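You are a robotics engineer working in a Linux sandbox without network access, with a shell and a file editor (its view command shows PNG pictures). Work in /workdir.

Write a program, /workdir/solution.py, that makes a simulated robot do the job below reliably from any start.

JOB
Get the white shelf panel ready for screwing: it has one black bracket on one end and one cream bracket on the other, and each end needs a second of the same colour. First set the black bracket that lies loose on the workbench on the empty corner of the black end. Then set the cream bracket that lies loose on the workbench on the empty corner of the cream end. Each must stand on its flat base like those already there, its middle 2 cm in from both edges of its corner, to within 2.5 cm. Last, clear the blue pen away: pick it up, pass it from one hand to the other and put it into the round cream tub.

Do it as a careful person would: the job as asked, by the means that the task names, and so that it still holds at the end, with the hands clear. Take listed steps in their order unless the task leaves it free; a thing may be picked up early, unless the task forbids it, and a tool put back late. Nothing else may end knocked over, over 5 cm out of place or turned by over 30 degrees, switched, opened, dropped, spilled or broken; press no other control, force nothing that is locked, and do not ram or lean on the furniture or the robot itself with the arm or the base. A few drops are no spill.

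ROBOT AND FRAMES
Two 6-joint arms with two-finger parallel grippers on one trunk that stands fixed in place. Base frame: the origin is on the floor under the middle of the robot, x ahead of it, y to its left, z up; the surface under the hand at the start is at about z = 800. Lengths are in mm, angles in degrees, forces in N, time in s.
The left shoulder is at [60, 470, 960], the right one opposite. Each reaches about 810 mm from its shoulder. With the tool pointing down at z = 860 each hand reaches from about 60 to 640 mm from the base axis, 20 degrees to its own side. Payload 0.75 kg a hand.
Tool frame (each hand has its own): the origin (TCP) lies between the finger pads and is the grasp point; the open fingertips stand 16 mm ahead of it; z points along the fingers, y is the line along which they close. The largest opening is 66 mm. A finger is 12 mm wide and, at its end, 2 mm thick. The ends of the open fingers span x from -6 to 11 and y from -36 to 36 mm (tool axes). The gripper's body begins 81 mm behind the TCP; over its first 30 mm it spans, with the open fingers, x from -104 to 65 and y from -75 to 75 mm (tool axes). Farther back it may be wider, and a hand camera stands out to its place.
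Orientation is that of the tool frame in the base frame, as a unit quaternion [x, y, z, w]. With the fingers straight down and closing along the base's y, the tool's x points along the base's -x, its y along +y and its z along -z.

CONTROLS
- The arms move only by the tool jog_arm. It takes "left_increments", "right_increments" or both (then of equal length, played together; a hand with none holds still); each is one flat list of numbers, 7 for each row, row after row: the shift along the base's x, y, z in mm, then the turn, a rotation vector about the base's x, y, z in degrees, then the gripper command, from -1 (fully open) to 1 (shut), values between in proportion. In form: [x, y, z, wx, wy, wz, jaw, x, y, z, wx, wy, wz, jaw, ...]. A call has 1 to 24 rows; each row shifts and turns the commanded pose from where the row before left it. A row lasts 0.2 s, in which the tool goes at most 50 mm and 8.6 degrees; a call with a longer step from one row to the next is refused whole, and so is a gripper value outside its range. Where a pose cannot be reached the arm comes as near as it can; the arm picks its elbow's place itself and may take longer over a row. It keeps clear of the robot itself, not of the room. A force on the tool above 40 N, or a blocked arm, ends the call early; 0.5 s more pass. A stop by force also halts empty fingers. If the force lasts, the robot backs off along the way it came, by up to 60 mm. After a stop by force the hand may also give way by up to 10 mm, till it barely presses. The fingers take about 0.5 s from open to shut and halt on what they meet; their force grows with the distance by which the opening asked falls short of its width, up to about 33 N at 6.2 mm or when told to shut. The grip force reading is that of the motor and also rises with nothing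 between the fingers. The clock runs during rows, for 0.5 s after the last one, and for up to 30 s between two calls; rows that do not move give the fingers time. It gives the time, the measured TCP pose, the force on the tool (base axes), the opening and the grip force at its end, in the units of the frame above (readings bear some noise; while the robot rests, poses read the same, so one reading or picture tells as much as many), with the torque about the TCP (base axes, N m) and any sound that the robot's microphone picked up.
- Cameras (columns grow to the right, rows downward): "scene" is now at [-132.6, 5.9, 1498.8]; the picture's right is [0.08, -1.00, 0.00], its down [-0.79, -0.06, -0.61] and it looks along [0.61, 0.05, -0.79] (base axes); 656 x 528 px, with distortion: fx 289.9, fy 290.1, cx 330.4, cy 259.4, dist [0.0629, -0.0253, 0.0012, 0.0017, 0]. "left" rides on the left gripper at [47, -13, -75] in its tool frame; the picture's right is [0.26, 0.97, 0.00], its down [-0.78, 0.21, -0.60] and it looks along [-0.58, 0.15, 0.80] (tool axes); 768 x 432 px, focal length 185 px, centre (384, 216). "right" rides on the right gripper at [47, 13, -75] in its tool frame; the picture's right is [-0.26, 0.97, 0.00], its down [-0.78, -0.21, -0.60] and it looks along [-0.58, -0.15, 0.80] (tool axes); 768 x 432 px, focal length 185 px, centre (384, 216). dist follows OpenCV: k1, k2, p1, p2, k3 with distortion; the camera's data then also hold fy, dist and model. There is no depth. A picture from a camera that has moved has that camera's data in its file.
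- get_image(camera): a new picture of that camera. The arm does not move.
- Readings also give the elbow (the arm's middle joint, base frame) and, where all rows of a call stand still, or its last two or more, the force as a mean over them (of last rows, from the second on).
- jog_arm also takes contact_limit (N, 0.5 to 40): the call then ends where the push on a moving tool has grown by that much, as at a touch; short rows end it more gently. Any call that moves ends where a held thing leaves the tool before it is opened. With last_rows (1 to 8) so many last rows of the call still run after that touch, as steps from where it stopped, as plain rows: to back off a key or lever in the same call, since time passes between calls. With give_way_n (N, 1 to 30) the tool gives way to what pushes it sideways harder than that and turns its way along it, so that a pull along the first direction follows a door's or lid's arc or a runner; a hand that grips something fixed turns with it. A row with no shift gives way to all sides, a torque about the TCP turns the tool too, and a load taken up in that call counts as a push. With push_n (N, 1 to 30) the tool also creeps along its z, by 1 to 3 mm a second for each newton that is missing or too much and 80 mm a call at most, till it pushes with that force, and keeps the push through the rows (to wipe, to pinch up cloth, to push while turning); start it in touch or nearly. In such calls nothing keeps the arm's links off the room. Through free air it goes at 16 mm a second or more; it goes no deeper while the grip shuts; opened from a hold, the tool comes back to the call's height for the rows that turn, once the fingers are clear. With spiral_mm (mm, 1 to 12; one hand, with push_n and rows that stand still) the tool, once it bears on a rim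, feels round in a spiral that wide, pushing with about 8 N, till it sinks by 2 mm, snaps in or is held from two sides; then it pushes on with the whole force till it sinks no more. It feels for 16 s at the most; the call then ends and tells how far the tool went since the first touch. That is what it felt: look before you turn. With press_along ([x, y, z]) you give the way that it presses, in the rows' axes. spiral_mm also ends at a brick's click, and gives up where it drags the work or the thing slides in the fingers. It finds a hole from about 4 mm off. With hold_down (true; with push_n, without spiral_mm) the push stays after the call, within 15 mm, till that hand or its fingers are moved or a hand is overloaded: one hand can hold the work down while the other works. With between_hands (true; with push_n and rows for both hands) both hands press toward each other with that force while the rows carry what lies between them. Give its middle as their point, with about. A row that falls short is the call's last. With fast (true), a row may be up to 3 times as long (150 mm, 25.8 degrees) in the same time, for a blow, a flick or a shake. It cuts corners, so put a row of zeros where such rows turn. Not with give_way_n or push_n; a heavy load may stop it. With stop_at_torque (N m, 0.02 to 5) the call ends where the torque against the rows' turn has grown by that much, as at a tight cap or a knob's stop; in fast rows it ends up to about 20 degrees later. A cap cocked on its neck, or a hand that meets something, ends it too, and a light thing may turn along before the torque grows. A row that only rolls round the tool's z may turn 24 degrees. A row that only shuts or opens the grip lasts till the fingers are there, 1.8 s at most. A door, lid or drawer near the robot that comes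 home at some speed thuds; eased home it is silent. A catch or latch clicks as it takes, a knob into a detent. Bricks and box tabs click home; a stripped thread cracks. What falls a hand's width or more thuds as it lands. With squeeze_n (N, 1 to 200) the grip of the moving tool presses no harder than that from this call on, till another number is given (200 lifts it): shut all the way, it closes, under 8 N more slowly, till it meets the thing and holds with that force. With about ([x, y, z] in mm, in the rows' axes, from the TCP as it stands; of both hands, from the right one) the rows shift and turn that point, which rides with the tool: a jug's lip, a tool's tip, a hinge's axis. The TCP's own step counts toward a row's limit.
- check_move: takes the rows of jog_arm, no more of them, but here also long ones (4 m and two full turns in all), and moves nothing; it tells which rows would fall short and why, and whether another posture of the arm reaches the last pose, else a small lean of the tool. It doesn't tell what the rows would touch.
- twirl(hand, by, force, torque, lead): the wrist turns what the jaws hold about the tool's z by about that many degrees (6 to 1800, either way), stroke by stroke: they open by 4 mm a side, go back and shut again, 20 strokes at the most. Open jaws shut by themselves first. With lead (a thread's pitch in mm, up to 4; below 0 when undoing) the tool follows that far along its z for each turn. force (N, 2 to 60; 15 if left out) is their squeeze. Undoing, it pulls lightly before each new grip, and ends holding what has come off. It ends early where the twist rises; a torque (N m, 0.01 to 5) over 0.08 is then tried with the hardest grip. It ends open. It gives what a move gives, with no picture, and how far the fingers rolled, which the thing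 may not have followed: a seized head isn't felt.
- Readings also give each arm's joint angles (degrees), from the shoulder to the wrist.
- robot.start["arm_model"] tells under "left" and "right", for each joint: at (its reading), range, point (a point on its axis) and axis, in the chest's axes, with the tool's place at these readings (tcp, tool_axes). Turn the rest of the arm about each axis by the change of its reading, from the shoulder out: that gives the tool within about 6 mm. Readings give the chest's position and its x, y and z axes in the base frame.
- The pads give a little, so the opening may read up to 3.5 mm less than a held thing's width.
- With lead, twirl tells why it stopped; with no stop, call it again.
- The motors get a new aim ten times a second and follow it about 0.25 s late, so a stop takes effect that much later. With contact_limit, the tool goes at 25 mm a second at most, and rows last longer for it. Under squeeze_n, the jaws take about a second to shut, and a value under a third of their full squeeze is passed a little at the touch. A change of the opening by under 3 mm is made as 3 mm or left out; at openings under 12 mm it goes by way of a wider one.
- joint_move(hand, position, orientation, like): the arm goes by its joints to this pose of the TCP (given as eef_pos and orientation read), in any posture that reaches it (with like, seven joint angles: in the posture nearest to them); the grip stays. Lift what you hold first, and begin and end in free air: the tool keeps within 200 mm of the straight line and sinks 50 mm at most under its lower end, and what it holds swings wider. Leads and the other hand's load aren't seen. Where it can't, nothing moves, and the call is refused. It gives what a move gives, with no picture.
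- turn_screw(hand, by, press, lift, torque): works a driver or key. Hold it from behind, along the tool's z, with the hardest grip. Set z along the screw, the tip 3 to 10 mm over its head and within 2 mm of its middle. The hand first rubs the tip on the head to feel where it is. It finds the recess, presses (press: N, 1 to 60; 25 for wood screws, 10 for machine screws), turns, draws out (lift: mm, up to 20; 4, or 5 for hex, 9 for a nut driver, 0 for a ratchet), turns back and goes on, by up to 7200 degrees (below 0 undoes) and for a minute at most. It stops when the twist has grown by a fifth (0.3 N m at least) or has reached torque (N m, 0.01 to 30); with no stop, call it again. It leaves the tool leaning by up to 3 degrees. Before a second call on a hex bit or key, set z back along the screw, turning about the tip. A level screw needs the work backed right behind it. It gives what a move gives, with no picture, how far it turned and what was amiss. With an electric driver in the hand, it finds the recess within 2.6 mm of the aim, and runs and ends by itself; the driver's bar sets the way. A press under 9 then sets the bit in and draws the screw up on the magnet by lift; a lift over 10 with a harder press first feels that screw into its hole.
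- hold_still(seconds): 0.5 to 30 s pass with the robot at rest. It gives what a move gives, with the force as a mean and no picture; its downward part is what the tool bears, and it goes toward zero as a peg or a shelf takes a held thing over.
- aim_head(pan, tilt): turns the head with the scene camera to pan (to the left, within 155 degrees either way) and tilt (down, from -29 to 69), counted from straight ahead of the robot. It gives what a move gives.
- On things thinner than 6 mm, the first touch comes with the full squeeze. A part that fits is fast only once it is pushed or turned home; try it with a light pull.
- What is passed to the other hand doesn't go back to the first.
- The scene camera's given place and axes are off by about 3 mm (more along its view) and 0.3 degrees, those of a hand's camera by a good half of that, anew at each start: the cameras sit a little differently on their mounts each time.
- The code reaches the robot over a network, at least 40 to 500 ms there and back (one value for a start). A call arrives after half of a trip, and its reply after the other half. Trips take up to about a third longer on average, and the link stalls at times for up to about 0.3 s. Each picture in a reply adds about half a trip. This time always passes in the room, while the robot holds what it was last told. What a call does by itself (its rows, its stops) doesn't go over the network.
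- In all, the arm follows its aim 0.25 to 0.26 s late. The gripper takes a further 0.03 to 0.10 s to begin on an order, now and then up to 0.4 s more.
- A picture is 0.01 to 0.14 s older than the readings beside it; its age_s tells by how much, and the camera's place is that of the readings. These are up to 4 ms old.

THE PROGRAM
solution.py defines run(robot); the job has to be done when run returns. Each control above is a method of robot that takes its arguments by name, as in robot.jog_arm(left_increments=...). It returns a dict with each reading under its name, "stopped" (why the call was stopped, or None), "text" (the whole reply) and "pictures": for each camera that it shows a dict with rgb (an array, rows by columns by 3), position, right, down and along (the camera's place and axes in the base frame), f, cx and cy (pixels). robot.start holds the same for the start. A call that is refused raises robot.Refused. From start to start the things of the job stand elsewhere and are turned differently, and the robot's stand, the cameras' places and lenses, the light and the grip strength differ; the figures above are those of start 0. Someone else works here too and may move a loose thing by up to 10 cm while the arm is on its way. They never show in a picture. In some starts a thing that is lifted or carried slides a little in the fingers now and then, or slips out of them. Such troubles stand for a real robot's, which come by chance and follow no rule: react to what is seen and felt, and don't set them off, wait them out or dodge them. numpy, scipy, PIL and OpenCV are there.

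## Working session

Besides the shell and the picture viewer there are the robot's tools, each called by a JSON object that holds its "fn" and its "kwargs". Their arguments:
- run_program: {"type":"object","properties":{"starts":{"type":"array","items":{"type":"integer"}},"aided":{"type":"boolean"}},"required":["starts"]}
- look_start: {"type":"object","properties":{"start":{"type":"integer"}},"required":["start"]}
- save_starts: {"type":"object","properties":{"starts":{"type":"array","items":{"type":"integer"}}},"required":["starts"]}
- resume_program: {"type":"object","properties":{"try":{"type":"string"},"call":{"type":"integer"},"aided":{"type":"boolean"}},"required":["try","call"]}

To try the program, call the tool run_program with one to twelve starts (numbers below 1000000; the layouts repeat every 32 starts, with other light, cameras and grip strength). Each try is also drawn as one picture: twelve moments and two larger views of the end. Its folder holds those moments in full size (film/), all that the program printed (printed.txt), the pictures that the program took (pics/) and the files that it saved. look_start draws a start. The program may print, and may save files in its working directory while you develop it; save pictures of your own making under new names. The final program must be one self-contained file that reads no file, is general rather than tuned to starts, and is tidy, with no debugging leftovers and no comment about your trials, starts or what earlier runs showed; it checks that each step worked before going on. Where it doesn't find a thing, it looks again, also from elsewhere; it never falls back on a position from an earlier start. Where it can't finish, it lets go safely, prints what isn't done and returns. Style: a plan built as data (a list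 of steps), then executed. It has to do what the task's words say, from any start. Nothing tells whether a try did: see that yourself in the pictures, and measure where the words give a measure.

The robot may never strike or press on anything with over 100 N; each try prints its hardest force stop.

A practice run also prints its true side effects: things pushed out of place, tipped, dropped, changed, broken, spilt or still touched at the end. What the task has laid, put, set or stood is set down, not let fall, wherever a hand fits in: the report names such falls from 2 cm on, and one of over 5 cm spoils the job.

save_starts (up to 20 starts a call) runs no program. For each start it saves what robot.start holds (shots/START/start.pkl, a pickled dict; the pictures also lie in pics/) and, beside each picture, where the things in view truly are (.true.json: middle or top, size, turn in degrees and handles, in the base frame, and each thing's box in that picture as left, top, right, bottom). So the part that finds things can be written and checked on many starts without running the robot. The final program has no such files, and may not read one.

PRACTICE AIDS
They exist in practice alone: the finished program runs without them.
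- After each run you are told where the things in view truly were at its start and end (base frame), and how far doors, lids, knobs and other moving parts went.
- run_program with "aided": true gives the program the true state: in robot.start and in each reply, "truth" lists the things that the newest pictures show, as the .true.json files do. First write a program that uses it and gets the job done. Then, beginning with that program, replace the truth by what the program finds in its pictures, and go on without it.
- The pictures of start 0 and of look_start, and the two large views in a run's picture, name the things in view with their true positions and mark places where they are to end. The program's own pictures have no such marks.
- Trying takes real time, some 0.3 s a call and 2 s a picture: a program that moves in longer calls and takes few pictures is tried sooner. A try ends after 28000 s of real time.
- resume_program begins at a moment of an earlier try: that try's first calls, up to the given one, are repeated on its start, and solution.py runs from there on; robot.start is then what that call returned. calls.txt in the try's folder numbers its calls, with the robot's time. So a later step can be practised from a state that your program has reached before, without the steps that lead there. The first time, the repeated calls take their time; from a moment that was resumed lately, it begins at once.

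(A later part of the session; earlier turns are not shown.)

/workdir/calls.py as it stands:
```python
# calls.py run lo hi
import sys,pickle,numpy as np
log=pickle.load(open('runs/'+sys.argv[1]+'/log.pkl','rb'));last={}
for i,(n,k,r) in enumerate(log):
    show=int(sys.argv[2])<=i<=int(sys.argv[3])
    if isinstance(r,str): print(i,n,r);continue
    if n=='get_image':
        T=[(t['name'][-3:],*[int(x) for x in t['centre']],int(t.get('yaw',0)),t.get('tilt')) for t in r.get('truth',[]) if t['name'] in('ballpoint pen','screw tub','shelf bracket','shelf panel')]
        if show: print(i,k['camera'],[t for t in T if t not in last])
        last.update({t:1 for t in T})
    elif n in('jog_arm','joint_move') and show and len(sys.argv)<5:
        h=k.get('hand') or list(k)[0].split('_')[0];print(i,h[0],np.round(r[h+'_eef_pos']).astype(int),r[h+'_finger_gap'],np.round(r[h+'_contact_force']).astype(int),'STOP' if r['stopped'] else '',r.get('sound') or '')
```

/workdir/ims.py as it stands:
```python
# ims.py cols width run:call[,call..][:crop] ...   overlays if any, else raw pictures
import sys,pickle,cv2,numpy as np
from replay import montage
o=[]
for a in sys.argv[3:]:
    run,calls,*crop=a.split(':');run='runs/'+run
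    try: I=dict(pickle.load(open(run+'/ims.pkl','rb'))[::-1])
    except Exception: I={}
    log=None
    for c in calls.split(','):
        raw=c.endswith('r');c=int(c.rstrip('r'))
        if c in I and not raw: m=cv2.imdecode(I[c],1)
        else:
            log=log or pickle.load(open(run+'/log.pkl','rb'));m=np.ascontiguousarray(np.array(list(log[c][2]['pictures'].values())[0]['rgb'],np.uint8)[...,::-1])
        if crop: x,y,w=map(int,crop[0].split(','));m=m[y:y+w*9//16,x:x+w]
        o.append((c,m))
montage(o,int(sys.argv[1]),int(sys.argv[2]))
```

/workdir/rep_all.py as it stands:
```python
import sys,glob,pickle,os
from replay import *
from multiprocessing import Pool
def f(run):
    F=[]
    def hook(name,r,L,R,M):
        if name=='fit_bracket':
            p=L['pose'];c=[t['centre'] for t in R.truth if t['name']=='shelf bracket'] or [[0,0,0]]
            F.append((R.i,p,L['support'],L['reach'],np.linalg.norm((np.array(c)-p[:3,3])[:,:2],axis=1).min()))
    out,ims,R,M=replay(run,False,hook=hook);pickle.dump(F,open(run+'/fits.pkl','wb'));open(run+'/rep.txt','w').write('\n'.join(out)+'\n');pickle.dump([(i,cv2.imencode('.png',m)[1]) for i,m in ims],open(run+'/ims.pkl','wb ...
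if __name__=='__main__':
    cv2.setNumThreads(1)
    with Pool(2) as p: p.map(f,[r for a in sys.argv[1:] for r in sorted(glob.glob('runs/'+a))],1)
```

{"fn": "run_program", "kwargs": {"starts": [18,46,32,33,34,35,36,37,38,39,40,42], "aided": true}}

```text
start 18: the program ran to its end; ended at 315 s after 182 calls; force stops 0; side effects: none; picture: runs/012_start18/film.png
truly, at the start (base frame, mm): shelf bracket middle [428.0, -360.0, 809.0], turned -161.0 degrees; shelf panel face top [432.0, -93.0, 810.0], turned -45.0 degrees; shelf bracket middle [503.0, 40.0, 809.0], turned -90.0 degrees; ballpoint pen middle [374.0, -227.0, 804.0], turned 95.0 degrees; screw tub middle [706.0, 129.0, 843.0], turned 169.0 degrees; shelf bracket middle [292.0, -9.0, 819.0], turned -90.0 degrees; shelf panel middle [432.0, -93.0, 805.0], turned -45.0 degrees; shelf bracket middle [579.0, -179.0, 819.0], turned -135.0 degrees; crumpled paper wipe middle [485.0, 308.0, 812.0], its own corners [[469.0, 355.0, 808.0], [452.0, 250.0, 805.0], [525.0, 261.0, 813.0], [500.0, 368.0, 815.0]], 67% lying open
truly, at the end (base frame, mm): shelf bracket middle [414.0, -270.0, 809.0], turned -162.0 degrees; shelf panel face top [432.0, -93.0, 810.0], turned -45.0 degrees; shelf bracket middle [503.0, 40.0, 809.0], turned -90.0 degrees; ballpoint pen middle [388.0, -264.0, 805.0], turned 108.0 degrees; screw tub middle [706.0, 129.0, 843.0], turned 169.0 degrees; screw box middle [414.0, 480.0, 828.0], turned -66.0 degrees; notched plastic strip middle [464.0, 586.0, 801.0], turned -64.0 degrees; pincers handle middle [498.0, 356.0, 804.0], turned to -0.0 degrees (shut 0.0, open 30.0); plastic sliver middle [529.0, 451.0, 803.0], turned -61.0 degrees; crumpled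 paper wipe middle [485.0, 308.0, 812.0], its own corners [[469.0, 355.0, 808.0], [452.0, 250.0, 805.0], [525.0, 261.0, 813.0], [500.0, 368.0, 815.0]], 67% lying open; steel pincers middle [493.0, 342.0, 805.0], turned -155.0 degrees
truly, parts that move: pincers handle turns from 0 (shut) to 30 (open) degrees: -0 at the start, -0 to -0 on the way, -0 at the end; tape hook slides from 0 (shut) to 400 (open) mm: -0 at the start, -0 to -0 on the way, -0 at the end
Setback: the black bracket is not where it was
Setback: the black bracket does not show on its corner
Setback: the right hand missed the black bracket
Setback: the right hand missed the black bracket
Setback: the right hand missed the black bracket
Setback: the right hand missed the black bracket
Setback: the right hand missed the black bracket
Not done: set the black bracket on the empty corner of the black end
Not done: set the cream bracket on the empty corner of the cream end
Not done: pass the pen from one hand to the other and put it into the tub
Not done: see that both brackets still stand on their corners

start 46: the program ran to its end; ended at 274 s after 190 calls; force stops 0; side effects: none; picture: runs/012_start46/film.png
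truly, at the start (base frame, mm): shelf bracket middle [390.0, -316.0, 809.0], turned 171.0 degrees; shelf panel face top [382.0, -43.0, 810.0], turned -45.0 degrees; shelf bracket middle [453.0, 90.0, 809.0], turned -90.0 degrees; ballpoint pen middle [324.0, -177.0, 804.0], turned 95.0 degrees; screw tub middle [613.0, 155.0, 843.0], turned -177.0 degrees; shelf bracket middle [242.0, 41.0, 819.0], turned -90.0 degrees; shelf panel middle [382.0, -43.0, 805.0], turned -45.0 degrees; shelf bracket middle [529.0, -129.0, 819.0], turned -135.0 degrees; crumpled paper wipe middle [435.0, 357.0, 812.0], its own corners [[419.0, 405.0, 808.0], [402.0, 300.0, 805.0], [475.0, 311.0, 813.0], [450.0, 418.0, 815.0]], 67% lying open; wrist loop middle [669.0, -166.0, 803.0]; tape measure middle [671.0, -94.0, 818.0], turned 50.0 degrees; long drawer board middle [626.0, -504.0, 885.0], turned -6.0 degrees; long drawer board middle [626.0, -502.0, 875.0], turned -6.0 degrees; long drawer board middle [628.0, -503.0, 865.0], turned -6.0 degrees; steel pincers middle [443.0, 392.0, 805.0], turned -155.0 degrees; pincers handle middle [448.0, 406.0, 804.0], turned to -0.0 degrees (shut 0.0, open 30.0)
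truly, at the end (base frame, mm): shelf bracket middle [458.0, -188.0, 819.0], turned 96.0 degrees; shelf panel face top [382.0, -43.0, 810.0], turned -45.0 degrees; shelf bracket middle [305.0, 102.0, 819.0], turned -106.0 degrees; ballpoint pen middle [574.0, 162.0, 868.0], turned -27.0 degrees; screw tub middle [598.0, 152.0, 843.0], turned 179.0 degrees; screw box middle [365.0, 529.0, 828.0], turned -66.0 degrees; crumpled paper wipe middle [435.0, 357.0, 812.0], its own corners [[419.0, 405.0, 808.0], [402.0, 300.0, 805.0], [475.0, 311.0, 813.0], [450.0, 418.0, 815.0]], 67% lying open; pincers handle middle [448.0, 406.0, 804.0], turned to -0.0 degrees (shut 0.0, open 30.0); steel pincers middle [443.0, 392.0, 805.0], turned -155.0 degrees; plastic sliver middle [479.0, 501.0, 803.0], turned -61.0 degrees; notched plastic strip middle [414.0, 636.0, 801.0], turned -64.0 degrees; long drawer board middle [626.0, -504.0, 885.0], turned -6.0 degrees; long drawer board middle [626.0, -502.0, 875.0], turned -6.0 degrees; marking gauge strip middle [556.0, 396.0, 804.0], turned -102.0 degrees; long drawer board middle [628.0, -503.0, 865.0], turned -6.0 degrees; long drawer board middle [627.0, -499.0, 855.0], turned -6.0 degrees
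truly, parts that move: pincers handle turns from 0 (shut) to 30 (open) degrees: -0 at the start, -0 to -0 on the way, -0 at the end; spray button slides from 0 (shut) to 4 (open) mm: -0 at the start, -0 to -0 on the way, -0 at the end; tape hook slides from 0 (shut) to 400 (open) mm: -0 at the start, -0 to -0 on the way, -0 at the end; tape lock slides from 0 (shut) to 7 (open) mm: 0 at the start, 0 to 0 on the way, 0 at the end
Setback: the tub was moved

start 32: the program ran to its end; ended at 367 s after 200 calls; force stops 0; side effects: none; picture: runs/012_start32/film.png
truly, at the start (base frame, mm): shelf bracket middle [331.0, -171.0, 809.0], turned 135.0 degrees; shelf panel face top [382.0, 107.0, 810.0], turned -45.0 degrees; shelf bracket middle [453.0, 240.0, 809.0], turned -90.0 degrees; ballpoint pen middle [324.0, -27.0, 804.0], turned 95.0 degrees; screw tub middle [625.0, 298.0, 843.0], turned -90.0 degrees; drill shaving middle [255.0, 300.0, 803.0], turned 126.0 degrees; shelf bracket middle [242.0, 191.0, 819.0], turned -90.0 degrees; shelf panel middle [382.0, 107.0, 805.0], turned -45.0 degrees; spray button middle [705.0, 241.0, 915.0], slid to -0.0 (shut 0.0, open 4.0); shelf bracket middle [529.0, 21.0, 819.0], turned -135.0 degrees; sprayer collar middle [705.0, 241.0, 898.0], turned 110.0 degrees; crumpled paper wipe middle [435.0, 508.0, 812.0], its own corners [[419.0, 555.0, 808.0], [402.0, 450.0, 805.0], [475.0, 461.0, 813.0], [450.0, 568.0, 815.0]], 67% lying open; small spray bottle middle [705.0, 241.0, 851.0], turned 110.0 degrees; steel pincers middle [443.0, 542.0, 805.0], turned -155.0 degrees; pincers handle middle [448.0, 556.0, 804.0], turned to -0.0 degrees (shut 0.0, open 30.0); marking gauge strip middle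 [556.0, 546.0, 804.0], turned -102.0 degrees
truly, at the end (base frame, mm): shelf bracket middle [456.0, -37.0, 819.0], turned -154.0 degrees; shelf panel face top [383.0, 108.0, 810.0], turned -45.0 degrees; shelf bracket middle [307.0, 249.0, 819.0], turned -89.0 degrees; ballpoint pen middle [601.0, 290.0, 867.0], turned 21.0 degrees; screw tub middle [624.0, 298.0, 843.0], turned -90.0 degrees; crumpled paper wipe middle [435.0, 508.0, 812.0], its own corners [[419.0, 555.0, 808.0], [402.0, 450.0, 805.0], [475.0, 461.0, 813.0], [450.0, 568.0, 815.0]], 67% lying open; pincers handle middle [448.0, 556.0, 804.0], turned to -0.0 degrees (shut 0.0, open 30.0); steel pincers middle [443.0, 542.0, 805.0], turned -155.0 degrees; screw box middle [364.0, 680.0, 828.0], turned -66.0 degrees; plastic sliver middle [479.0, 651.0, 803.0], turned -61.0 degrees; shelf bracket middle [243.0, 192.0, 819.0], turned -90.0 degrees; marking gauge strip middle [556.0, 546.0, 804.0], turned -102.0 degrees; long drawer board middle [626.0, -353.0, 885.0], turned -6.0 degrees; drawer frame middle [617.0, -605.0, 870.0], turned -93.0 degrees; long drawer board middle [626.0, -351.0, 875.0], turned -6.0 degrees; long drawer board middle [628.0, -353.0, 865.0], turned -6.0 degrees
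truly, parts that move: spray button slides from 0 (shut) to 4 (open) mm: -0 at the start, -0 to -0 on the way, -0 at the end; pincers handle turns from 0 (shut) to 30 (open) degrees: -0 at the start, -0 to -0 on the way, -0 at the end; tape hook slides from 0 (shut) to 400 (open) mm: -0 at the start, -0 to -0 on the way, -0 at the end; tape lock slides from 0 (shut) to 7 (open) mm: 0 at the start, 0 to 0 on the way, 0 at the end
Setback: the black bracket is not on its corner yet

start 33: the program ran to its end; ended at 290 s after 181 calls; force stops 0; side effects: none; picture: runs/012_start33/film.png
truly, at the start (base frame, mm): shelf bracket middle [322.0, -207.0, 809.0], turned -84.0 degrees; shelf panel face top [382.0, 7.0, 810.0], turned -45.0 degrees; shelf bracket middle [453.0, 140.0, 809.0], turned -90.0 degrees; ballpoint pen middle [324.0, -127.0, 804.0], turned 95.0 degrees; screw tub middle [639.0, 234.0, 843.0], turned 132.0 degrees; shelf bracket middle [242.0, 91.0, 819.0], turned -90.0 degrees; shelf panel middle [382.0, 7.0, 805.0], turned -45.0 degrees; shelf bracket middle [529.0, -79.0, 819.0], turned -135.0 degrees; crumpled paper wipe middle [435.0, 407.0, 812.0], its own corners [[419.0, 455.0, 808.0], [402.0, 350.0, 805.0], [475.0, 361.0, 813.0], [450.0, 468.0, 815.0]], 67% lying open
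truly, at the end (base frame, mm): shelf bracket middle [458.0, -139.0, 819.0], turned -83.0 degrees; shelf panel face top [383.0, 7.0, 810.0], turned -45.0 degrees; shelf bracket middle [306.0, 150.0, 819.0], turned -90.0 degrees; ballpoint pen middle [624.0, 249.0, 866.0], turned -85.0 degrees; screw tub middle [639.0, 234.0, 843.0], turned 132.0 degrees; screw box middle [365.0, 579.0, 828.0], turned -66.0 degrees; crumpled paper wipe middle [435.0, 407.0, 812.0], its own corners [[419.0, 455.0, 808.0], [402.0, 350.0, 805.0], [475.0, 361.0, 813.0], [450.0, 468.0, 815.0]], 67% lying open; pincers handle middle [448.0, 456.0, 804.0], turned to -0.0 degrees (shut 0.0, open 30.0); steel pincers middle [443.0, 442.0, 805.0], turned -155.0 degrees; notched plastic strip middle [414.0, 686.0, 801.0], turned -64.0 degrees; long drawer board middle [626.0, -454.0, 885.0], turned -6.0 degrees; marking gauge strip middle [556.0, 446.0, 804.0], turned -102.0 degrees; long drawer board middle [626.0, -452.0, 875.0], turned -6.0 degrees; long drawer board middle [628.0, -453.0, 865.0], turned -6.0 degrees; long drawer board middle [627.0, -449.0, 855.0], turned -6.0 degrees; long drawer board middle [630.0, -451.0, 845.0], turned -6.0 degrees
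truly, parts that move: pincers handle turns from 0 (shut) to 30 (open) degrees: -0 at the start, -0 to -0 on the way, -0 at the end; spray button slides from 0 (shut) to 4 (open) mm: -0 at the start, -0 to -0 on the way, -0 at the end; tape hook slides from 0 (shut) to 400 (open) mm: -0 at the start, -0 to -0 on the way, -0 at the end; tape lock slides from 0 (shut) to 7 (open) mm: 0 at the start, 0 to 0 on the way, 0 at the end
Setback: the pen is not in sight

start 34: the program ran to its end; ended at 248 s after 161 calls; force stops 0; side effects: none; picture: runs/012_start34/film.png
truly, at the start (base frame, mm): shelf bracket middle [296.0, -324.0, 809.0], turned 94.0 degrees; shelf panel face top [382.0, -43.0, 810.0], turned -45.0 degrees; shelf bracket middle [453.0, 90.0, 809.0], turned -90.0 degrees; ballpoint pen middle [324.0, -177.0, 804.0], turned 95.0 degrees; screw tub middle [610.0, 45.0, 843.0], turned -88.0 degrees; shelf bracket middle [242.0, 41.0, 819.0], turned -90.0 degrees; shelf panel middle [382.0, -43.0, 805.0], turned -45.0 degrees; shelf bracket middle [529.0, -129.0, 819.0], turned -135.0 degrees; crumpled paper wipe middle [435.0, 357.0, 812.0], its own corners [[419.0, 405.0, 808.0], [402.0, 300.0, 805.0], [475.0, 311.0, 813.0], [450.0, 418.0, 815.0]], 67% lying open; wrist loop middle [669.0, -166.0, 803.0]; long drawer board middle [626.0, -504.0, 885.0], turned -6.0 degrees; long drawer board middle [626.0, -502.0, 875.0], turned -6.0 degrees; tape measure middle [671.0, -94.0, 818.0], turned 50.0 degrees; long drawer board middle [628.0, -503.0, 865.0], turned -6.0 degrees; long drawer board middle [627.0, -499.0, 855.0], turned -6.0 degrees; steel pincers middle [443.0, 392.0, 805.0], turned -155.0 degrees
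truly, at the end (base frame, mm): shelf bracket middle [451.0, -189.0, 819.0], turned 96.0 degrees; shelf panel face top [382.0, -43.0, 810.0], turned -45.0 degrees; shelf bracket middle [305.0, 103.0, 819.0], turned -90.0 degrees; ballpoint pen middle [599.0, 56.0, 862.0], turned -22.0 degrees; screw tub middle [611.0, 45.0, 843.0], turned -88.0 degrees; screw box middle [365.0, 529.0, 828.0], turned -66.0 degrees; crumpled paper wipe middle [435.0, 357.0, 812.0], its own corners [[419.0, 405.0, 808.0], [402.0, 300.0, 805.0], [475.0, 311.0, 813.0], [450.0, 418.0, 815.0]], 67% lying open; pincers handle middle [448.0, 406.0, 804.0], turned to 0.0 degrees (shut 0.0, open 30.0); steel pincers middle [443.0, 392.0, 805.0], turned -155.0 degrees; plastic sliver middle [479.0, 501.0, 803.0], turned -61.0 degrees; notched plastic strip middle [414.0, 636.0, 801.0], turned -64.0 degrees; long drawer board middle [626.0, -504.0, 885.0], turned -6.0 degrees; long drawer board middle [626.0, -502.0, 875.0], turned -6.0 degrees; marking gauge strip middle [556.0, 396.0, 804.0], turned -102.0 degrees; long drawer board middle [628.0, -503.0, 865.0], turned -6.0 degrees; long drawer board middle [627.0, -499.0, 855.0], turned -6.0 degrees
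truly, parts that move: pincers handle turns from 0 (shut) to 30 (open) degrees: 0 at the start, 0 to 0 on the way, 0 at the end; spray button slides from 0 (shut) to 4 (open) mm: -0 at the start, -0 to -0 on the way, -0 at the end; tape hook slides from 0 (shut) to 400 (open) mm: -0 at the start, -0 to -0 on the way, -0 at the end; tape lock slides from 0 (shut) to 7 (open) mm: 0 at the start, 0 to 0 on the way, 0 at the end; battery release button slides from 0 (shut) to 4 (open) mm: -0 at the start, -0 to -0 on the way, -0 at the end

start 35: the program ran to its end; ended at 313 s after 173 calls; force stops 0; side effects: none; picture: runs/012_start35/film.png
truly, at the start (base frame, mm): shelf bracket middle [411.0, -385.0, 809.0], turned -168.0 degrees; shelf panel face top [382.0, -143.0, 810.0], turned -45.0 degrees; shelf bracket middle [453.0, -10.0, 809.0], turned -90.0 degrees; ballpoint pen middle [324.0, -277.0, 804.0], turned 95.0 degrees; screw tub middle [614.0, -59.0, 843.0], turned 178.0 degrees; shelf bracket middle [242.0, -59.0, 819.0], turned -90.0 degrees; shelf panel middle [382.0, -143.0, 805.0], turned -45.0 degrees; crumpled paper wipe middle [435.0, 258.0, 812.0], its own corners [[419.0, 305.0, 808.0], [402.0, 200.0, 805.0], [475.0, 211.0, 813.0], [450.0, 318.0, 815.0]], 67% lying open; steel pincers middle [443.0, 292.0, 805.0], turned -155.0 degrees; pincers handle middle [448.0, 306.0, 804.0], turned to 0.0 degrees (shut 0.0, open 30.0); shelf bracket middle [529.0, -229.0, 819.0], turned -135.0 degrees; spray button middle [705.0, -9.0, 915.0], slid to -0.0 (shut 0.0, open 4.0); sprayer collar middle [705.0, -9.0, 898.0], turned 110.0 degrees
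truly, at the end (base frame, mm): shelf bracket middle [455.0, -288.0, 819.0], turned 102.0 degrees; shelf panel face top [382.0, -143.0, 810.0], turned -45.0 degrees; shelf bracket middle [315.0, -1.0, 819.0], turned -90.0 degrees; ballpoint pen middle [599.0, -51.0, 864.0], turned -57.0 degrees; screw tub middle [615.0, -59.0, 843.0], turned 178.0 degrees; screw box middle [364.0, 430.0, 828.0], turned -66.0 degrees; notched plastic strip middle [414.0, 536.0, 801.0], turned -64.0 degrees; plastic sliver middle [479.0, 401.0, 803.0], turned -61.0 degrees; pincers handle middle [448.0, 306.0, 804.0], turned to 0.0 degrees (shut 0.0, open 30.0); steel pincers middle [443.0, 292.0, 805.0], turned -155.0 degrees; crumpled paper wipe middle [435.0, 258.0, 812.0], its own corners [[419.0, 305.0, 808.0], [402.0, 200.0, 805.0], [475.0, 211.0, 813.0], [450.0, 318.0, 815.0]], 67% lying open; long drawer board middle [626.0, -603.0, 885.0], turned -6.0 degrees; long drawer board middle [626.0, -601.0, 875.0], turned -6.0 degrees; marking gauge strip middle [556.0, 296.0, 804.0], turned -102.0 degrees; long drawer board middle [628.0, -603.0, 865.0], turned -6.0 degrees; long drawer board middle [627.0, -599.0, 855.0], turned -6.0 degrees
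truly, parts that move: pincers handle turns from 0 (shut) to 30 (open) degrees: 0 at the start, 0 to 0 on the way, 0 at the end; spray button slides from 0 (shut) to 4 (open) mm: -0 at the start, -0 to -0 on the way, -0 at the end; tape hook slides from 0 (shut) to 400 (open) mm: -0 at the start, -0 to -0 on the way, -0 at the end; battery release button slides from 0 (shut) to 4 (open) mm: -0 at the start, -0 to -0 on the way, -0 at the end

start 36: the program ran to its end; ended at 256 s after 163 calls; force stops 0; side effects: none; picture: runs/012_start36/film.png
truly, at the start (base frame, mm): shelf bracket middle [314.0, -348.0, 809.0], turned 131.0 degrees; shelf panel face top [382.0, -93.0, 810.0], turned -45.0 degrees; shelf bracket middle [453.0, 40.0, 809.0], turned -90.0 degrees; ballpoint pen middle [324.0, -227.0, 804.0], turned 95.0 degrees; screw tub middle [590.0, 10.0, 843.0], turned -90.0 degrees; shelf bracket middle [242.0, -9.0, 819.0], turned -90.0 degrees; shelf panel middle [382.0, -93.0, 805.0], turned -45.0 degrees; shelf bracket middle [529.0, -179.0, 819.0], turned -135.0 degrees; crumpled paper wipe middle [435.0, 307.0, 812.0], its own corners [[419.0, 355.0, 808.0], [402.0, 250.0, 805.0], [475.0, 261.0, 813.0], [450.0, 368.0, 815.0]], 67% lying open; steel pincers middle [443.0, 342.0, 805.0], turned -155.0 degrees; pincers handle middle [448.0, 356.0, 804.0], turned to 0.0 degrees (shut 0.0, open 30.0)
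truly, at the end (base frame, mm): shelf bracket middle [453.0, -233.0, 819.0], turned 100.0 degrees; shelf panel face top [379.0, -93.0, 810.0], turned -46.0 degrees; shelf bracket middle [308.0, 52.0, 819.0], turned -91.0 degrees; ballpoint pen middle [581.0, 17.0, 859.0], turned -14.0 degrees; screw tub middle [590.0, 10.0, 843.0], turned -90.0 degrees; screw box middle [365.0, 479.0, 828.0], turned -66.0 degrees; notched plastic strip middle [414.0, 586.0, 801.0], turned -64.0 degrees; plastic sliver middle [479.0, 451.0, 803.0], turned -61.0 degrees; pincers handle middle [448.0, 356.0, 804.0], turned to 0.0 degrees (shut 0.0, open 30.0); crumpled paper wipe middle [435.0, 307.0, 812.0], its own corners [[419.0, 355.0, 808.0], [402.0, 250.0, 805.0], [475.0, 261.0, 813.0], [450.0, 368.0, 815.0]], 67% lying open; steel pincers middle [443.0, 342.0, 805.0], turned -155.0 degrees; long drawer board middle [626.0, -554.0, 885.0], turned -6.0 degrees; long drawer board middle [626.0, -552.0, 875.0], turned -6.0 degrees; marking gauge strip middle [556.0, 346.0, 804.0], turned -102.0 degrees; long drawer board middle [628.0, -553.0, 865.0], turned -6.0 degrees; long drawer board middle [627.0, -549.0, 855.0], turned -6.0 degrees
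truly, parts that move: pincers handle turns from 0 (shut) to 30 (open) degrees: 0 at the start, 0 to 0 on the way, 0 at the end; spray button slides from 0 (shut) to 4 (open) mm: -0 at the start, -0 to -0 on the way, -0 at the end; tape hook slides from 0 (shut) to 400 (open) mm: -0 at the start, -0 to -0 on the way, -0 at the end; tape lock slides from 0 (shut) to 7 (open) mm: 0 at the start, 0 to 0 on the way, 0 at the end

start 37: the program ran to its end; ended at 234 s after 160 calls; force stops 0; side effects: none; picture: runs/012_start37/film.png
truly, at the start (base frame, mm): shelf bracket middle [307.0, -323.0, 809.0], turned -46.0 degrees; shelf panel face top [382.0, -93.0, 810.0], turned -45.0 degrees; shelf bracket middle [453.0, 40.0, 809.0], turned -90.0 degrees; ballpoint pen middle [324.0, -227.0, 804.0], turned 95.0 degrees; screw tub middle [633.0, 118.0, 843.0], turned 92.0 degrees; shelf bracket middle [242.0, -9.0, 819.0], turned -90.0 degrees; shelf panel middle [382.0, -93.0, 805.0], turned -45.0 degrees; shelf bracket middle [529.0, -179.0, 819.0], turned -135.0 degrees; crumpled paper wipe middle [435.0, 308.0, 812.0], its own corners [[419.0, 355.0, 808.0], [402.0, 250.0, 805.0], [475.0, 261.0, 813.0], [450.0, 368.0, 815.0]], 67% lying open; steel pincers middle [443.0, 342.0, 805.0], turned -155.0 degrees; pincers handle middle [448.0, 356.0, 804.0], turned to 0.0 degrees (shut 0.0, open 30.0); tape measure middle [671.0, -144.0, 818.0], turned 50.0 degrees
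truly, at the end (base frame, mm): shelf bracket middle [457.0, -240.0, 819.0], turned -76.0 degrees; shelf panel face top [382.0, -93.0, 810.0], turned -45.0 degrees; shelf bracket middle [309.0, 51.0, 819.0], turned -90.0 degrees; ballpoint pen middle [619.0, 125.0, 861.0], turned 18.0 degrees; screw tub middle [633.0, 118.0, 843.0], turned 92.0 degrees; screw box middle [364.0, 480.0, 828.0], turned -66.0 degrees; notched plastic strip middle [414.0, 586.0, 801.0], turned -64.0 degrees; plastic sliver middle [479.0, 451.0, 803.0], turned -61.0 degrees; pincers handle middle [448.0, 356.0, 804.0], turned to 0.0 degrees (shut 0.0, open 30.0); crumpled paper wipe middle [435.0, 308.0, 812.0], its own corners [[419.0, 355.0, 808.0], [402.0, 250.0, 805.0], [475.0, 261.0, 813.0], [450.0, 368.0, 815.0]], 67% lying open; steel pincers middle [443.0, 342.0, 805.0], turned -155.0 degrees; long drawer board middle [626.0, -553.0, 885.0], turned -6.0 degrees; long drawer board middle [626.0, -551.0, 875.0], turned -6.0 degrees; marking gauge strip middle [556.0, 346.0, 804.0], turned -102.0 degrees; long drawer board middle [628.0, -553.0, 865.0], turned -6.0 degrees; long drawer board middle [627.0, -549.0, 855.0], turned -6.0 degrees
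truly, parts that move: pincers handle turns from 0 (shut) to 30 (open) degrees: 0 at the start, 0 to 0 on the way, 0 at the end; spray button slides from 0 (shut) to 4 (open) mm: -0 at the start, -0 to -0 on the way, -0 at the end; tape hook slides from 0 (shut) to 400 (open) mm: -0 at the start, -0 to -0 on the way, -0 at the end; tape lock slides from 0 (shut) to 7 (open) mm: 0 at the start, 0 to 0 on the way, 0 at the end

start 38: the program ran to its end; ended at 261 s after 167 calls; force stops 0; side effects: none; picture: runs/012_start38/film.png
truly, at the start (base frame, mm): shelf bracket middle [399.0, -368.0, 809.0], turned -133.0 degrees; shelf panel face top [382.0, -143.0, 810.0], turned -45.0 degrees; shelf bracket middle [452.0, -10.0, 809.0], turned -90.0 degrees; ballpoint pen middle [324.0, -277.0, 804.0], turned 95.0 degrees; screw tub middle [624.0, 87.0, 843.0], turned -163.0 degrees; shelf bracket middle [242.0, -59.0, 819.0], turned -90.0 degrees; shelf panel middle [382.0, -143.0, 805.0], turned -45.0 degrees; shelf bracket middle [529.0, -229.0, 819.0], turned -135.0 degrees; crumpled paper wipe middle [435.0, 257.0, 812.0], its own corners [[419.0, 305.0, 808.0], [402.0, 200.0, 805.0], [475.0, 211.0, 813.0], [450.0, 318.0, 815.0]], 67% lying open; steel pincers middle [443.0, 292.0, 805.0], turned -155.0 degrees; pincers handle middle [448.0, 306.0, 804.0], turned to 0.0 degrees (shut 0.0, open 30.0); tape measure middle [671.0, -194.0, 818.0], turned 50.0 degrees; wrist loop middle [669.0, -266.0, 803.0]; spray button middle [705.0, -10.0, 915.0], slid to -0.0 (shut 0.0, open 4.0); sprayer collar middle [705.0, -10.0, 898.0], turned 110.0 degrees; marking gauge strip middle [556.0, 296.0, 804.0], turned -102.0 degrees
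truly, at the end (base frame, mm): shelf bracket middle [455.0, -286.0, 819.0], turned 107.0 degrees; shelf panel face top [383.0, -143.0, 810.0], turned -45.0 degrees; shelf bracket middle [308.0, 5.0, 819.0], turned -88.0 degrees; ballpoint pen middle [621.0, 102.0, 862.0], turned -52.0 degrees; screw tub middle [624.0, 87.0, 843.0], turned -163.0 degrees; screw box middle [364.0, 429.0, 828.0], turned -66.0 degrees; notched plastic strip middle [414.0, 536.0, 801.0], turned -64.0 degrees; plastic sliver middle [479.0, 401.0, 803.0], turned -61.0 degrees; pincers handle middle [448.0, 306.0, 804.0], turned to 0.0 degrees (shut 0.0, open 30.0); steel pincers middle [443.0, 292.0, 805.0], turned -155.0 degrees; crumpled paper wipe middle [435.0, 257.0, 812.0], its own corners [[419.0, 305.0, 808.0], [402.0, 200.0, 805.0], [475.0, 211.0, 813.0], [450.0, 318.0, 815.0]], 67% lying open; long drawer board middle [626.0, -604.0, 885.0], turned -6.0 degrees; long drawer board middle [626.0, -602.0, 875.0], turned -6.0 degrees; long drawer board middle [628.0, -603.0, 865.0], turned -6.0 degrees; marking gauge strip middle [556.0, 296.0, 804.0], turned -102.0 degrees; long drawer board middle [627.0, -599.0, 855.0], turned -6.0 degrees
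truly, parts that move: pincers handle turns from 0 (shut) to 30 (open) degrees: 0 at the start, 0 to 0 on the way, 0 at the end; spray button slides from 0 (shut) to 4 (open) mm: -0 at the start, -0 to -0 on the way, -0 at the end; tape hook slides from 0 (shut) to 400 (open) mm: -0 at the start, -0 to -0 on the way, -0 at the end; tape lock slides from 0 (shut) to 7 (open) mm: 0 at the start, 0 to 0 on the way, 0 at the end

start 39: the program ran to its end; ended at 260 s after 165 calls; force stops 0; side effects: none; picture: runs/012_start39/film.png
truly, at the start (base frame, mm): shelf bracket middle [432.0, -314.0, 809.0], turned -105.0 degrees; shelf panel face top [382.0, -93.0, 810.0], turned -45.0 degrees; shelf bracket middle [453.0, 40.0, 809.0], turned -90.0 degrees; ballpoint pen middle [324.0, -227.0, 804.0], turned 95.0 degrees; screw tub middle [614.0, 82.0, 843.0], turned -167.0 degrees; shelf bracket middle [242.0, -9.0, 819.0], turned -90.0 degrees; shelf panel middle [382.0, -93.0, 805.0], turned -45.0 degrees; crumpled paper wipe middle [435.0, 308.0, 812.0], its own corners [[419.0, 355.0, 808.0], [402.0, 250.0, 805.0], [475.0, 261.0, 813.0], [450.0, 368.0, 815.0]], 67% lying open; shelf bracket middle [529.0, -179.0, 819.0], turned -135.0 degrees; steel pincers middle [443.0, 342.0, 805.0], turned -155.0 degrees; pincers handle middle [448.0, 356.0, 804.0], turned to 0.0 degrees (shut 0.0, open 30.0)
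truly, at the end (base frame, mm): shelf bracket middle [460.0, -234.0, 819.0], turned -90.0 degrees; shelf panel face top [383.0, -93.0, 810.0], turned -45.0 degrees; shelf bracket middle [309.0, 52.0, 819.0], turned -90.0 degrees; ballpoint pen middle [617.0, 98.0, 862.0], turned -77.0 degrees; screw tub middle [614.0, 82.0, 843.0], turned -168.0 degrees; screw box middle [364.0, 480.0, 828.0], turned -66.0 degrees; notched plastic strip middle [414.0, 586.0, 801.0], turned -64.0 degrees; plastic sliver middle [479.0, 451.0, 803.0], turned -61.0 degrees; pincers handle middle [448.0, 356.0, 804.0], turned to 0.0 degrees (shut 0.0, open 30.0); crumpled paper wipe middle [435.0, 308.0, 812.0], its own corners [[419.0, 355.0, 808.0], [402.0, 250.0, 805.0], [475.0, 261.0, 813.0], [450.0, 368.0, 815.0]], 67% lying open; steel pincers middle [443.0, 342.0, 805.0], turned -155.0 degrees; long drawer board middle [626.0, -553.0, 885.0], turned -6.0 degrees; long drawer board middle [626.0, -551.0, 875.0], turned -6.0 degrees; marking gauge strip middle [556.0, 346.0, 804.0], turned -102.0 degrees; long drawer board middle [628.0, -553.0, 865.0], turned -6.0 degrees; long drawer board middle [627.0, -549.0, 855.0], turned -6.0 degrees
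truly, parts that move: pincers handle turns from 0 (shut) to 30 (open) degrees: 0 at the start, 0 to 0 on the way, 0 at the end; tape hook slides from 0 (shut) to 400 (open) mm: -0 at the start, -0 to -0 on the way, -0 at the end; spray button slides from 0 (shut) to 4 (open) mm: -0 at the start, -0 to -0 on the way, -0 at the end; tape lock slides from 0 (shut) to 7 (open) mm: 0 at the start, 0 to 0 on the way, 0 at the end

start 40: the program ran to its end; ended at 266 s after 178 calls; force stops 0; side effects: none; picture: runs/012_start40/film.png
truly, at the start (base frame, mm): shelf bracket middle [429.0, -313.0, 809.0], turned 4.0 degrees; shelf panel face top [382.0, -43.0, 810.0], turned -45.0 degrees; shelf bracket middle [453.0, 90.0, 809.0], turned -90.0 degrees; ballpoint pen middle [324.0, -177.0, 804.0], turned 95.0 degrees; screw tub middle [641.0, 185.0, 843.0], turned 67.0 degrees; shelf bracket middle [242.0, 41.0, 819.0], turned -90.0 degrees; shelf panel middle [382.0, -43.0, 805.0], turned -45.0 degrees; shelf bracket middle [529.0, -129.0, 819.0], turned -135.0 degrees; crumpled paper wipe middle [435.0, 357.0, 812.0], its own corners [[419.0, 405.0, 808.0], [402.0, 300.0, 805.0], [475.0, 311.0, 813.0], [450.0, 418.0, 815.0]], 67% lying open; steel pincers middle [443.0, 392.0, 805.0], turned -155.0 degrees; pincers handle middle [448.0, 406.0, 804.0], turned to -0.0 degrees (shut 0.0, open 30.0)
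truly, at the end (base frame, mm): shelf bracket middle [456.0, -185.0, 819.0], turned -72.0 degrees; shelf panel face top [383.0, -43.0, 810.0], turned -45.0 degrees; shelf bracket middle [311.0, 104.0, 819.0], turned -92.0 degrees; ballpoint pen middle [632.0, 200.0, 865.0], turned -67.0 degrees; screw tub middle [641.0, 185.0, 843.0], turned 67.0 degrees; screw box middle [365.0, 529.0, 828.0], turned -66.0 degrees; crumpled paper wipe middle [435.0, 357.0, 812.0], its own corners [[419.0, 405.0, 808.0], [402.0, 300.0, 805.0], [475.0, 311.0, 813.0], [450.0, 418.0, 815.0]], 67% lying open; pincers handle middle [448.0, 406.0, 804.0], turned to -0.0 degrees (shut 0.0, open 30.0); steel pincers middle [443.0, 392.0, 805.0], turned -155.0 degrees; plastic sliver middle [479.0, 501.0, 803.0], turned -61.0 degrees; notched plastic strip middle [414.0, 636.0, 801.0], turned -64.0 degrees; long drawer board middle [626.0, -504.0, 885.0], turned -6.0 degrees; long drawer board middle [626.0, -502.0, 875.0], turned -6.0 degrees; marking gauge strip middle [556.0, 396.0, 804.0], turned -102.0 degrees; long drawer board middle [628.0, -503.0, 865.0], turned -6.0 degrees; long drawer board middle [627.0, -499.0, 855.0], turned -6.0 degrees
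truly, parts that move: pincers handle turns from 0 (shut) to 30 (open) degrees: -0 at the start, -0 to -0 on the way, -0 at the end; spray button slides from 0 (shut) to 4 (open) mm: -0 at the start, -0 to -0 on the way, -0 at the end; tape hook slides from 0 (shut) to 400 (open) mm: -0 at the start, -0 to -0 on the way, -0 at the end; tape lock slides from 0 (shut) to 7 (open) mm: 0 at the start, 0 to 0 on the way, 0 at the end
Setback: the pen is not in sight

start 42: the program ran to its end; ended at 260 s after 165 calls; force stops 0; side effects: none; picture: runs/012_start42/film.png
truly, at the start (base frame, mm): shelf bracket middle [419.0, -392.0, 809.0], turned 172.0 degrees; shelf panel face top [382.0, -93.0, 810.0], turned -45.0 degrees; shelf bracket middle [453.0, 40.0, 809.0], turned -90.0 degrees; ballpoint pen middle [324.0, -227.0, 804.0], turned 95.0 degrees; screw tub middle [617.0, -17.0, 843.0], turned 107.0 degrees; shelf bracket middle [242.0, -9.0, 819.0], turned -90.0 degrees; shelf panel middle [382.0, -93.0, 805.0], turned -45.0 degrees; shelf bracket middle [529.0, -179.0, 819.0], turned -135.0 degrees; crumpled paper wipe middle [435.0, 308.0, 812.0], its own corners [[419.0, 355.0, 808.0], [402.0, 250.0, 805.0], [475.0, 261.0, 813.0], [450.0, 368.0, 815.0]], 67% lying open; steel pincers middle [443.0, 342.0, 805.0], turned -155.0 degrees; pincers handle middle [448.0, 356.0, 804.0], turned to -0.0 degrees (shut 0.0, open 30.0); wrist loop middle [669.0, -216.0, 803.0]
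truly, at the end (base frame, mm): shelf bracket middle [457.0, -236.0, 819.0], turned 97.0 degrees; shelf panel face top [383.0, -93.0, 810.0], turned -45.0 degrees; shelf bracket middle [303.0, 54.0, 819.0], turned -91.0 degrees; ballpoint pen middle [611.0, -1.0, 863.0], turned -49.0 degrees; screw tub middle [617.0, -18.0, 843.0], turned 107.0 degrees; screw box middle [364.0, 480.0, 828.0], turned -66.0 degrees; notched plastic strip middle [414.0, 586.0, 801.0], turned -64.0 degrees; plastic sliver middle [479.0, 451.0, 803.0], turned -61.0 degrees; pincers handle middle [448.0, 356.0, 804.0], turned to -0.0 degrees (shut 0.0, open 30.0); crumpled paper wipe middle [435.0, 308.0, 812.0], its own corners [[419.0, 355.0, 808.0], [402.0, 250.0, 805.0], [475.0, 261.0, 813.0], [450.0, 368.0, 815.0]], 67% lying open; steel pincers middle [443.0, 342.0, 805.0], turned -155.0 degrees; long drawer board middle [626.0, -553.0, 885.0], turned -6.0 degrees; long drawer board middle [626.0, -551.0, 875.0], turned -6.0 degrees; marking gauge strip middle [556.0, 346.0, 804.0], turned -102.0 degrees; long drawer board middle [628.0, -553.0, 865.0], turned -6.0 degrees; long drawer board middle [627.0, -549.0, 855.0], turned -6.0 degrees
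truly, parts that move: pincers handle turns from 0 (shut) to 30 (open) degrees: -0 at the start, -0 to -0 on the way, -0 at the end; spray button slides from 0 (shut) to 4 (open) mm: -0 at the start, -0 to -0 on the way, -0 at the end; tape hook slides from 0 (shut) to 400 (open) mm: -0 at the start, -0 to -0 on the way, -0 at the end; tape lock slides from 0 (shut) to 7 (open) mm: 0 at the start, 0 to 0 on the way, 0 at the end; battery release button slides from 0 (shut) to 4 (open) mm: -0 at the start, -0 to -0 on the way, -0 at the end
```

```bash
cd /workdir; (OMP_NUM_THREADS=1 timeout 570 python rep_all.py '012_*' 2>&1 | tail -5); sed -n 6,42p runs/012_start18/rep.txt | cut -c1-120; python calls.py 012_start18 36 110 t | cut -c1-130 | grep -v '\[\]$'
```

```text
28 fit_bracket sup 81 black up=1 yaw 17 d [-2.8 10.1 -0.6] err [ 2.  4. -0.]
31 fit_bracket sup 84 black up=1 yaw 16 d [-2.  -2.7 -0.7] err [ 0.  1. -0.]
31 cheapest the black bracket -1.8
35 fit_bracket sup 89 black up=1 yaw 16 d [ 0.6 -1.  -2.4] err [ 1.  0. -3.]
37 fit_bracket sup 82 black up=1 yaw 16 d [-0.3 -1.1  0.7] err [ 1. -1. -2.]
38 grip right gap 18.4 held [ 3.  -0.  11.7] q [14. 33. 89. -0. 58. -2.] tilt 0
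42 panel_close_up n 19 rot [  0.6   0.2 -46.5]
53 touch_down [11.6 10.   8.   5.7  4.3  1.9  0.2 -1.  -1.2] xy [0.2 0.9]
58 panel_close_up n 31 rot [ -2.2   4.7 -47.4]
58 fit_bracket sup 16 cream up=0 yaw -137 d [-12.2 -16.4   0.6] err [ -2.   4. -54.]
63 corner_marks 0.00 [0. 0.]
63 >>> Setback: the black bracket does not show on its corner
70 panel_close_up n 38 rot [  1.9   0.  -46.3]
70 fit_bracket sup -6 cream up=0 yaw 6 d [ -3.8 -17.5  -3. ] err [ 89. -11.   7.]
77 panel_close_up n 41 rot [  2.   -0.1 -46.4]
77 fit_bracket sup 94 black up=1 yaw 9 d [-1.8 12.7 -3.4] err [ 0.  7. -3.]
80 panel_close_up n 27 rot [  2.    0.2 -46.7]
80 fit_bracket sup 94 black up=1 yaw 12 d [-0.8 -3.9 -4.8] err [-1.  3. -4.]
80 cheapest the black bracket -2.0
84 fit_bracket sup 105 black up=1 yaw 12 d [-0.9 -1.7  2.8] err [-1.  1. -2.]
86 fit_bracket sup 100 black up=1 yaw 12 d [ 0.4 -0.9 -0.1] err [-1.  0. -2.]
88 grip right gap 43.2 held [ 3.6 -0.  15.8] q [ 33.  26. 101.   0.  52.  21.] tilt 1
88 >>> Setback: the right hand missed the black bracket
99 panel_close_up n 40 rot [  1.9  -0.1 -46.5]
99 fit_bracket sup 101 black up=1 yaw 14 d [-3.4 10.2 -1.8] err [-0.  6. -1.]
102 panel_close_up n 26 rot [  2.    0.2 -46.8]
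102 fit_bracket sup 105 black up=1 yaw 13 d [-0.7 -3.8 -1.9] err [-1.  2. -1.]
102 cheapest the black bracket -2.0
106 fit_bracket sup 130 black up=1 yaw 14 d [ 0.1 -0.9 -0. ] err [-1.  2. -1.]
108 fit_bracket sup 127 black up=1 yaw 13 d [-0.  -0.9  0.1] err [-1.  1. -1.]
110 grip right gap 42.1 held [ 3.2 -0.  12.2] q [ 33.  26. 103.  -0.  52.  19.] tilt 0
110 >>> Setback: the right hand missed the black bracket
121 panel_close_up n 41 rot [  1.8  -0.2 -46.6]
121 fit_bracket sup 105 black up=1 yaw 13 d [-2.  12.6 -3.9] err [-0.  8. -3.]
124 fit_bracket sup 104 black up=1 yaw 16 d [-0.6 -4.2 -4.2] err [-1.  3. -4.]
124 cheapest the black bracket -1.9
128 fit_bracket sup 134 black up=1 yaw 15 d [-0.6 -1.2  1.8] err [-1.  2. -2.]
42 right [('ket', 517, -272, 841, 108, 3)]
58 right [('ket', 498, -255, 873, 107, 3), ('ket', 292, -9, 819, -90, 0)]
63 scene [('ket', 415, -241, 809, -167, 0)]
86 right [('pen', 375, -226, 804, 95, 89)]
95 scene [('ket', 411, -246, 809, -165, 0), ('pen', 379, -241, 805, 105, 89)]
```

```bash
cd /workdir && python calls.py 012_start18 37 62 | cut -c1-110 | grep -v '\[\]$'; python ims.py 3 420 012_start18:37r,42r,58r,80r,84r,86r:234,60,300
```

```text
38 r [ 514 -358  818] 18.4 [6 1 6]  
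39 r [ 514 -358  849] 18.4 [ 0  0 -9]  
40 r [ 517 -286  851] 18.4 [-17  -7   1]  
41 r [ 518 -274  850] 18.4 [-15  -8   1]  
42 right [('ket', 517, -272, 841, 108, 3)]
43 r [ 509 -238  852] 18.4 [-16 -10   0]  
44 r [ 508 -238  842] 18.4 [3 0 6]  
45 r [ 508 -237  841] 18.4 [3 0 6]  
46 r [ 508 -237  839] 18.4 [3 1 6]  
47 r [ 508 -237  836] 18.4 [3 1 4]  
48 r [ 508 -237  835] 18.4 [3 2 5]  
49 r [ 508 -237  833] 18.4 [3 1 5]  
50 r [ 508 -237  831] 18.4 [3 1 5]  
51 r [ 508 -237  830] 18.4 [4 1 6]  
52 r [ 509 -237  830] 18.4 [11  6 13]  
53 r [ 508 -237  830] 18.4 [0 1 5]  
54 r [ 508 -238  829] 32.4 [7 3 3]  
55 r [ 508 -238  866] 32.4 [ 0  0 -9]  
56 r [ 508 -237  867] 50.2 [ 2  1 -8]  
57 r [ 513 -253  881] 50.2 [ 0  1 -9]  
58 right [('ket', 498, -255, 873, 107, 3), ('ket', 292, -9, 819, -90, 0)]
60 r [ 513 -253  930] 50.2 [ 1  0 -8]  
61 r [ 477 -270 1052] 50.2 [ 1  0 -8]  
62 r [ 292 -469 1115] 50.2 [9 1 8]  
```

View /workdir/tmp/a.png

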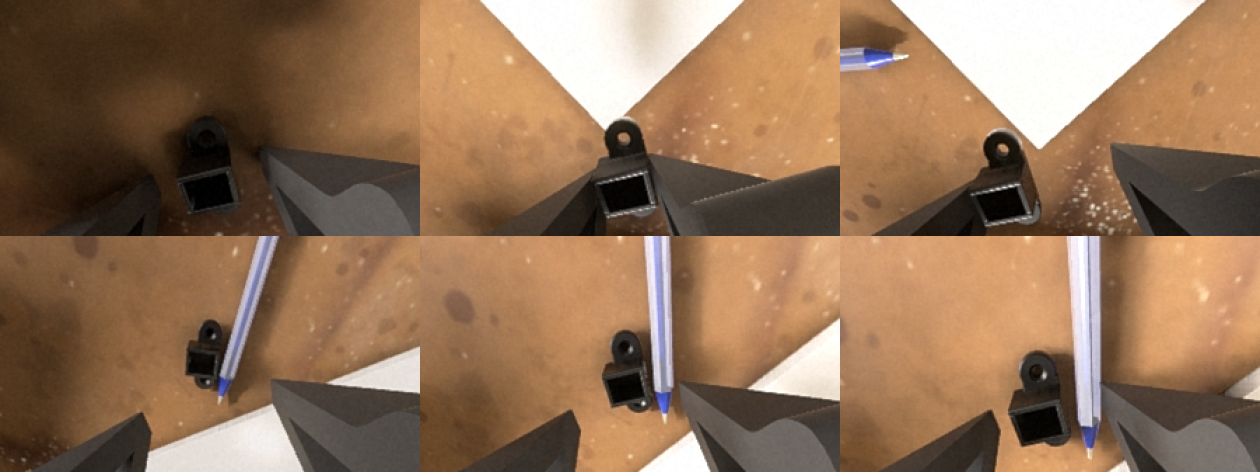

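```bash
cd /workdir && for r in 012_start32 010_start11; do grep -B6 'not on its corner' runs/$r/rep.txt | cut -c1-140; done; python calls.py 012_start32 20 50 t | cut -c1-130 | grep -v '\[\]$'; python calls.py 010_start11 40 75 t | cut -c1-130 | grep -v '\[\]$'; grep -B7 -A9 'tub was moved' runs/012_start46/rep.txt | cut -c1-150;  python calls.py 012_start46 120 190 t | cut -c1-130 | grep -v '\[\]$'
```

```text
19 fit_bracket sup 89 black up=1 yaw -54 d [ 4.  -5.4 -0.4] err [-2. -9. -9.]
21 grip right gap 18.4 held [-2.5  0.  18.3] q [ 57.  27. 104. -22.  58. 124.] tilt 20
24 panel_close_up n 8 rot [  2.4   3.2 -51.3]
35 touch_down [ 6.7  2.9  1.6 -0.5 -3.6 -5.5 -7.2 -7.3 -7.4] xy [-3.4 -1.1]
40 panel_close_up n 25 rot [  2.6   2.9 -51.8]
40 fit_bracket sup 92 black up=1 yaw 7 d [-8.   1.7 -1.5] err [ 2.  3. -8.]
40 >>> Setback: the black bracket is not on its corner yet
44 fit_bracket sup 85 black up=0 yaw 86 d [-6.7  5.6  2.2] err [-6.  6.  4.]
46 fit_bracket sup 81 black up=0 yaw 85 d [-0.3 -0.1 -1.2] err [-6.  6.  3.]
47 grip right gap 14.4 held [ 5.3  0.  15.4] q [ 61.  20. 128. -80.  40. 133.] tilt 45
56 touch_down [11.8 10.5 10.1  9.4] xy [0.1 0.7]
61 panel_close_up n 17 rot [ -0.3  -1.4 -44.7]
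61 fit_bracket sup 121 black up=1 yaw 177 d [ -1.4   2.  -12.6] err [-3.  3. -2.]
61 >>> Setback: the black bracket is not on its corner yet
24 right [('ket', 484, -34, 844, -168, 4)]
40 right [('ket', 443, -35, 819, -167, 0), ('ket', 528, 21, 819, -136, 0), ('nel', 382, 109, 805, -46, 0), ('ket', 242, 193, 819, 
61 right [('ket', 382, -44, 819, -3, 0), ('nel', 383, -42, 805, -45, 0), ('ket', 530, -127, 819, -135, 0), ('ket', 243, 42, 819, -
132 grip left gap 10.2 held [25.  0. 34.] q [  41.   23.   97.  100.   43. -123.] tilt 74
140 find_tub sup 34 [598.8 158.5 795.5] err [-14.   4.  -5.]
140 fit_pen x [ 1.8  1.2 -0.8 -0.  -7.  -2.7] res 1.8 ends [[0, 1]] err [ 2.  5. -8.]
140 cheapest the tub 10.3
142 find_tub sup 34 [611.6 155.3 800.7] err [-1.  0.  1.]
154 touch_down [11.6  8.4  7.1  5.1  2.9  0.5 -0.5 -2.7 -5.7 -6.5 -6.6] xy [-0.8  0.8]
155 find_tub sup 24 [657.1 126.7 800.2] err [ 58. -21.   0.]
155 >>> Setback: the tub was moved
162 find_tub sup 41 [596.7 150.2 800. ] err [-1. -1.  0.]
164 find_tub sup 29 [584.  155.8 796.1] err [-14.   5.  -4.]
164 fit_pen x [ 0.2  0.1 -0.1 -0.  -1.  -0.4] res 0.3 ends [[0, 1]] err [ 2.  4. -7.]
164 cheapest the tub 10.3
166 find_tub sup 39 [596.9 150.1 800.1] err [-1. -1.  0.]
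177 touch_down [13.7 10.8  9.   7.8  6.1  4.4  3.   1.6  1.5  1.3] xy [-1.5 -1.2]
178 find_tub sup 28 [601. 148. 800.] err [ 3. -4. -0.]
183 find_tub sup 36 [583.2 156.8 796.4] err [-15.   5.  -4.]
183 shows_pen_in_tub 275
120 left [('pen', 390, -31, 962, -75, 37)]
122 left [('pen', 390, -31, 962, -74, 37)]
140 left [('pen', 542, 188, 1013, 3, 3)]
142 scene [('pen', 568, 144, 978, 32, 21)]
155 scene [('pen', 577, 140, 867, 31, 20), ('tub', 599, 148, 843, 177, 1)]
162 scene [('pen', 371, 474, 1075, 36, 19), ('tub', 598, 151, 843, 180, 0)]
164 left [('pen', 526, 186, 1009, 2, 3)]
166 scene [('pen', 575, 174, 969, -26, 15)]
178 scene [('pen', 574, 163, 868, -26, 16), ('tub', 598, 152, 843, 179, 0)]
183 left [('pen', 574, 162, 868, -27, 16)]
```

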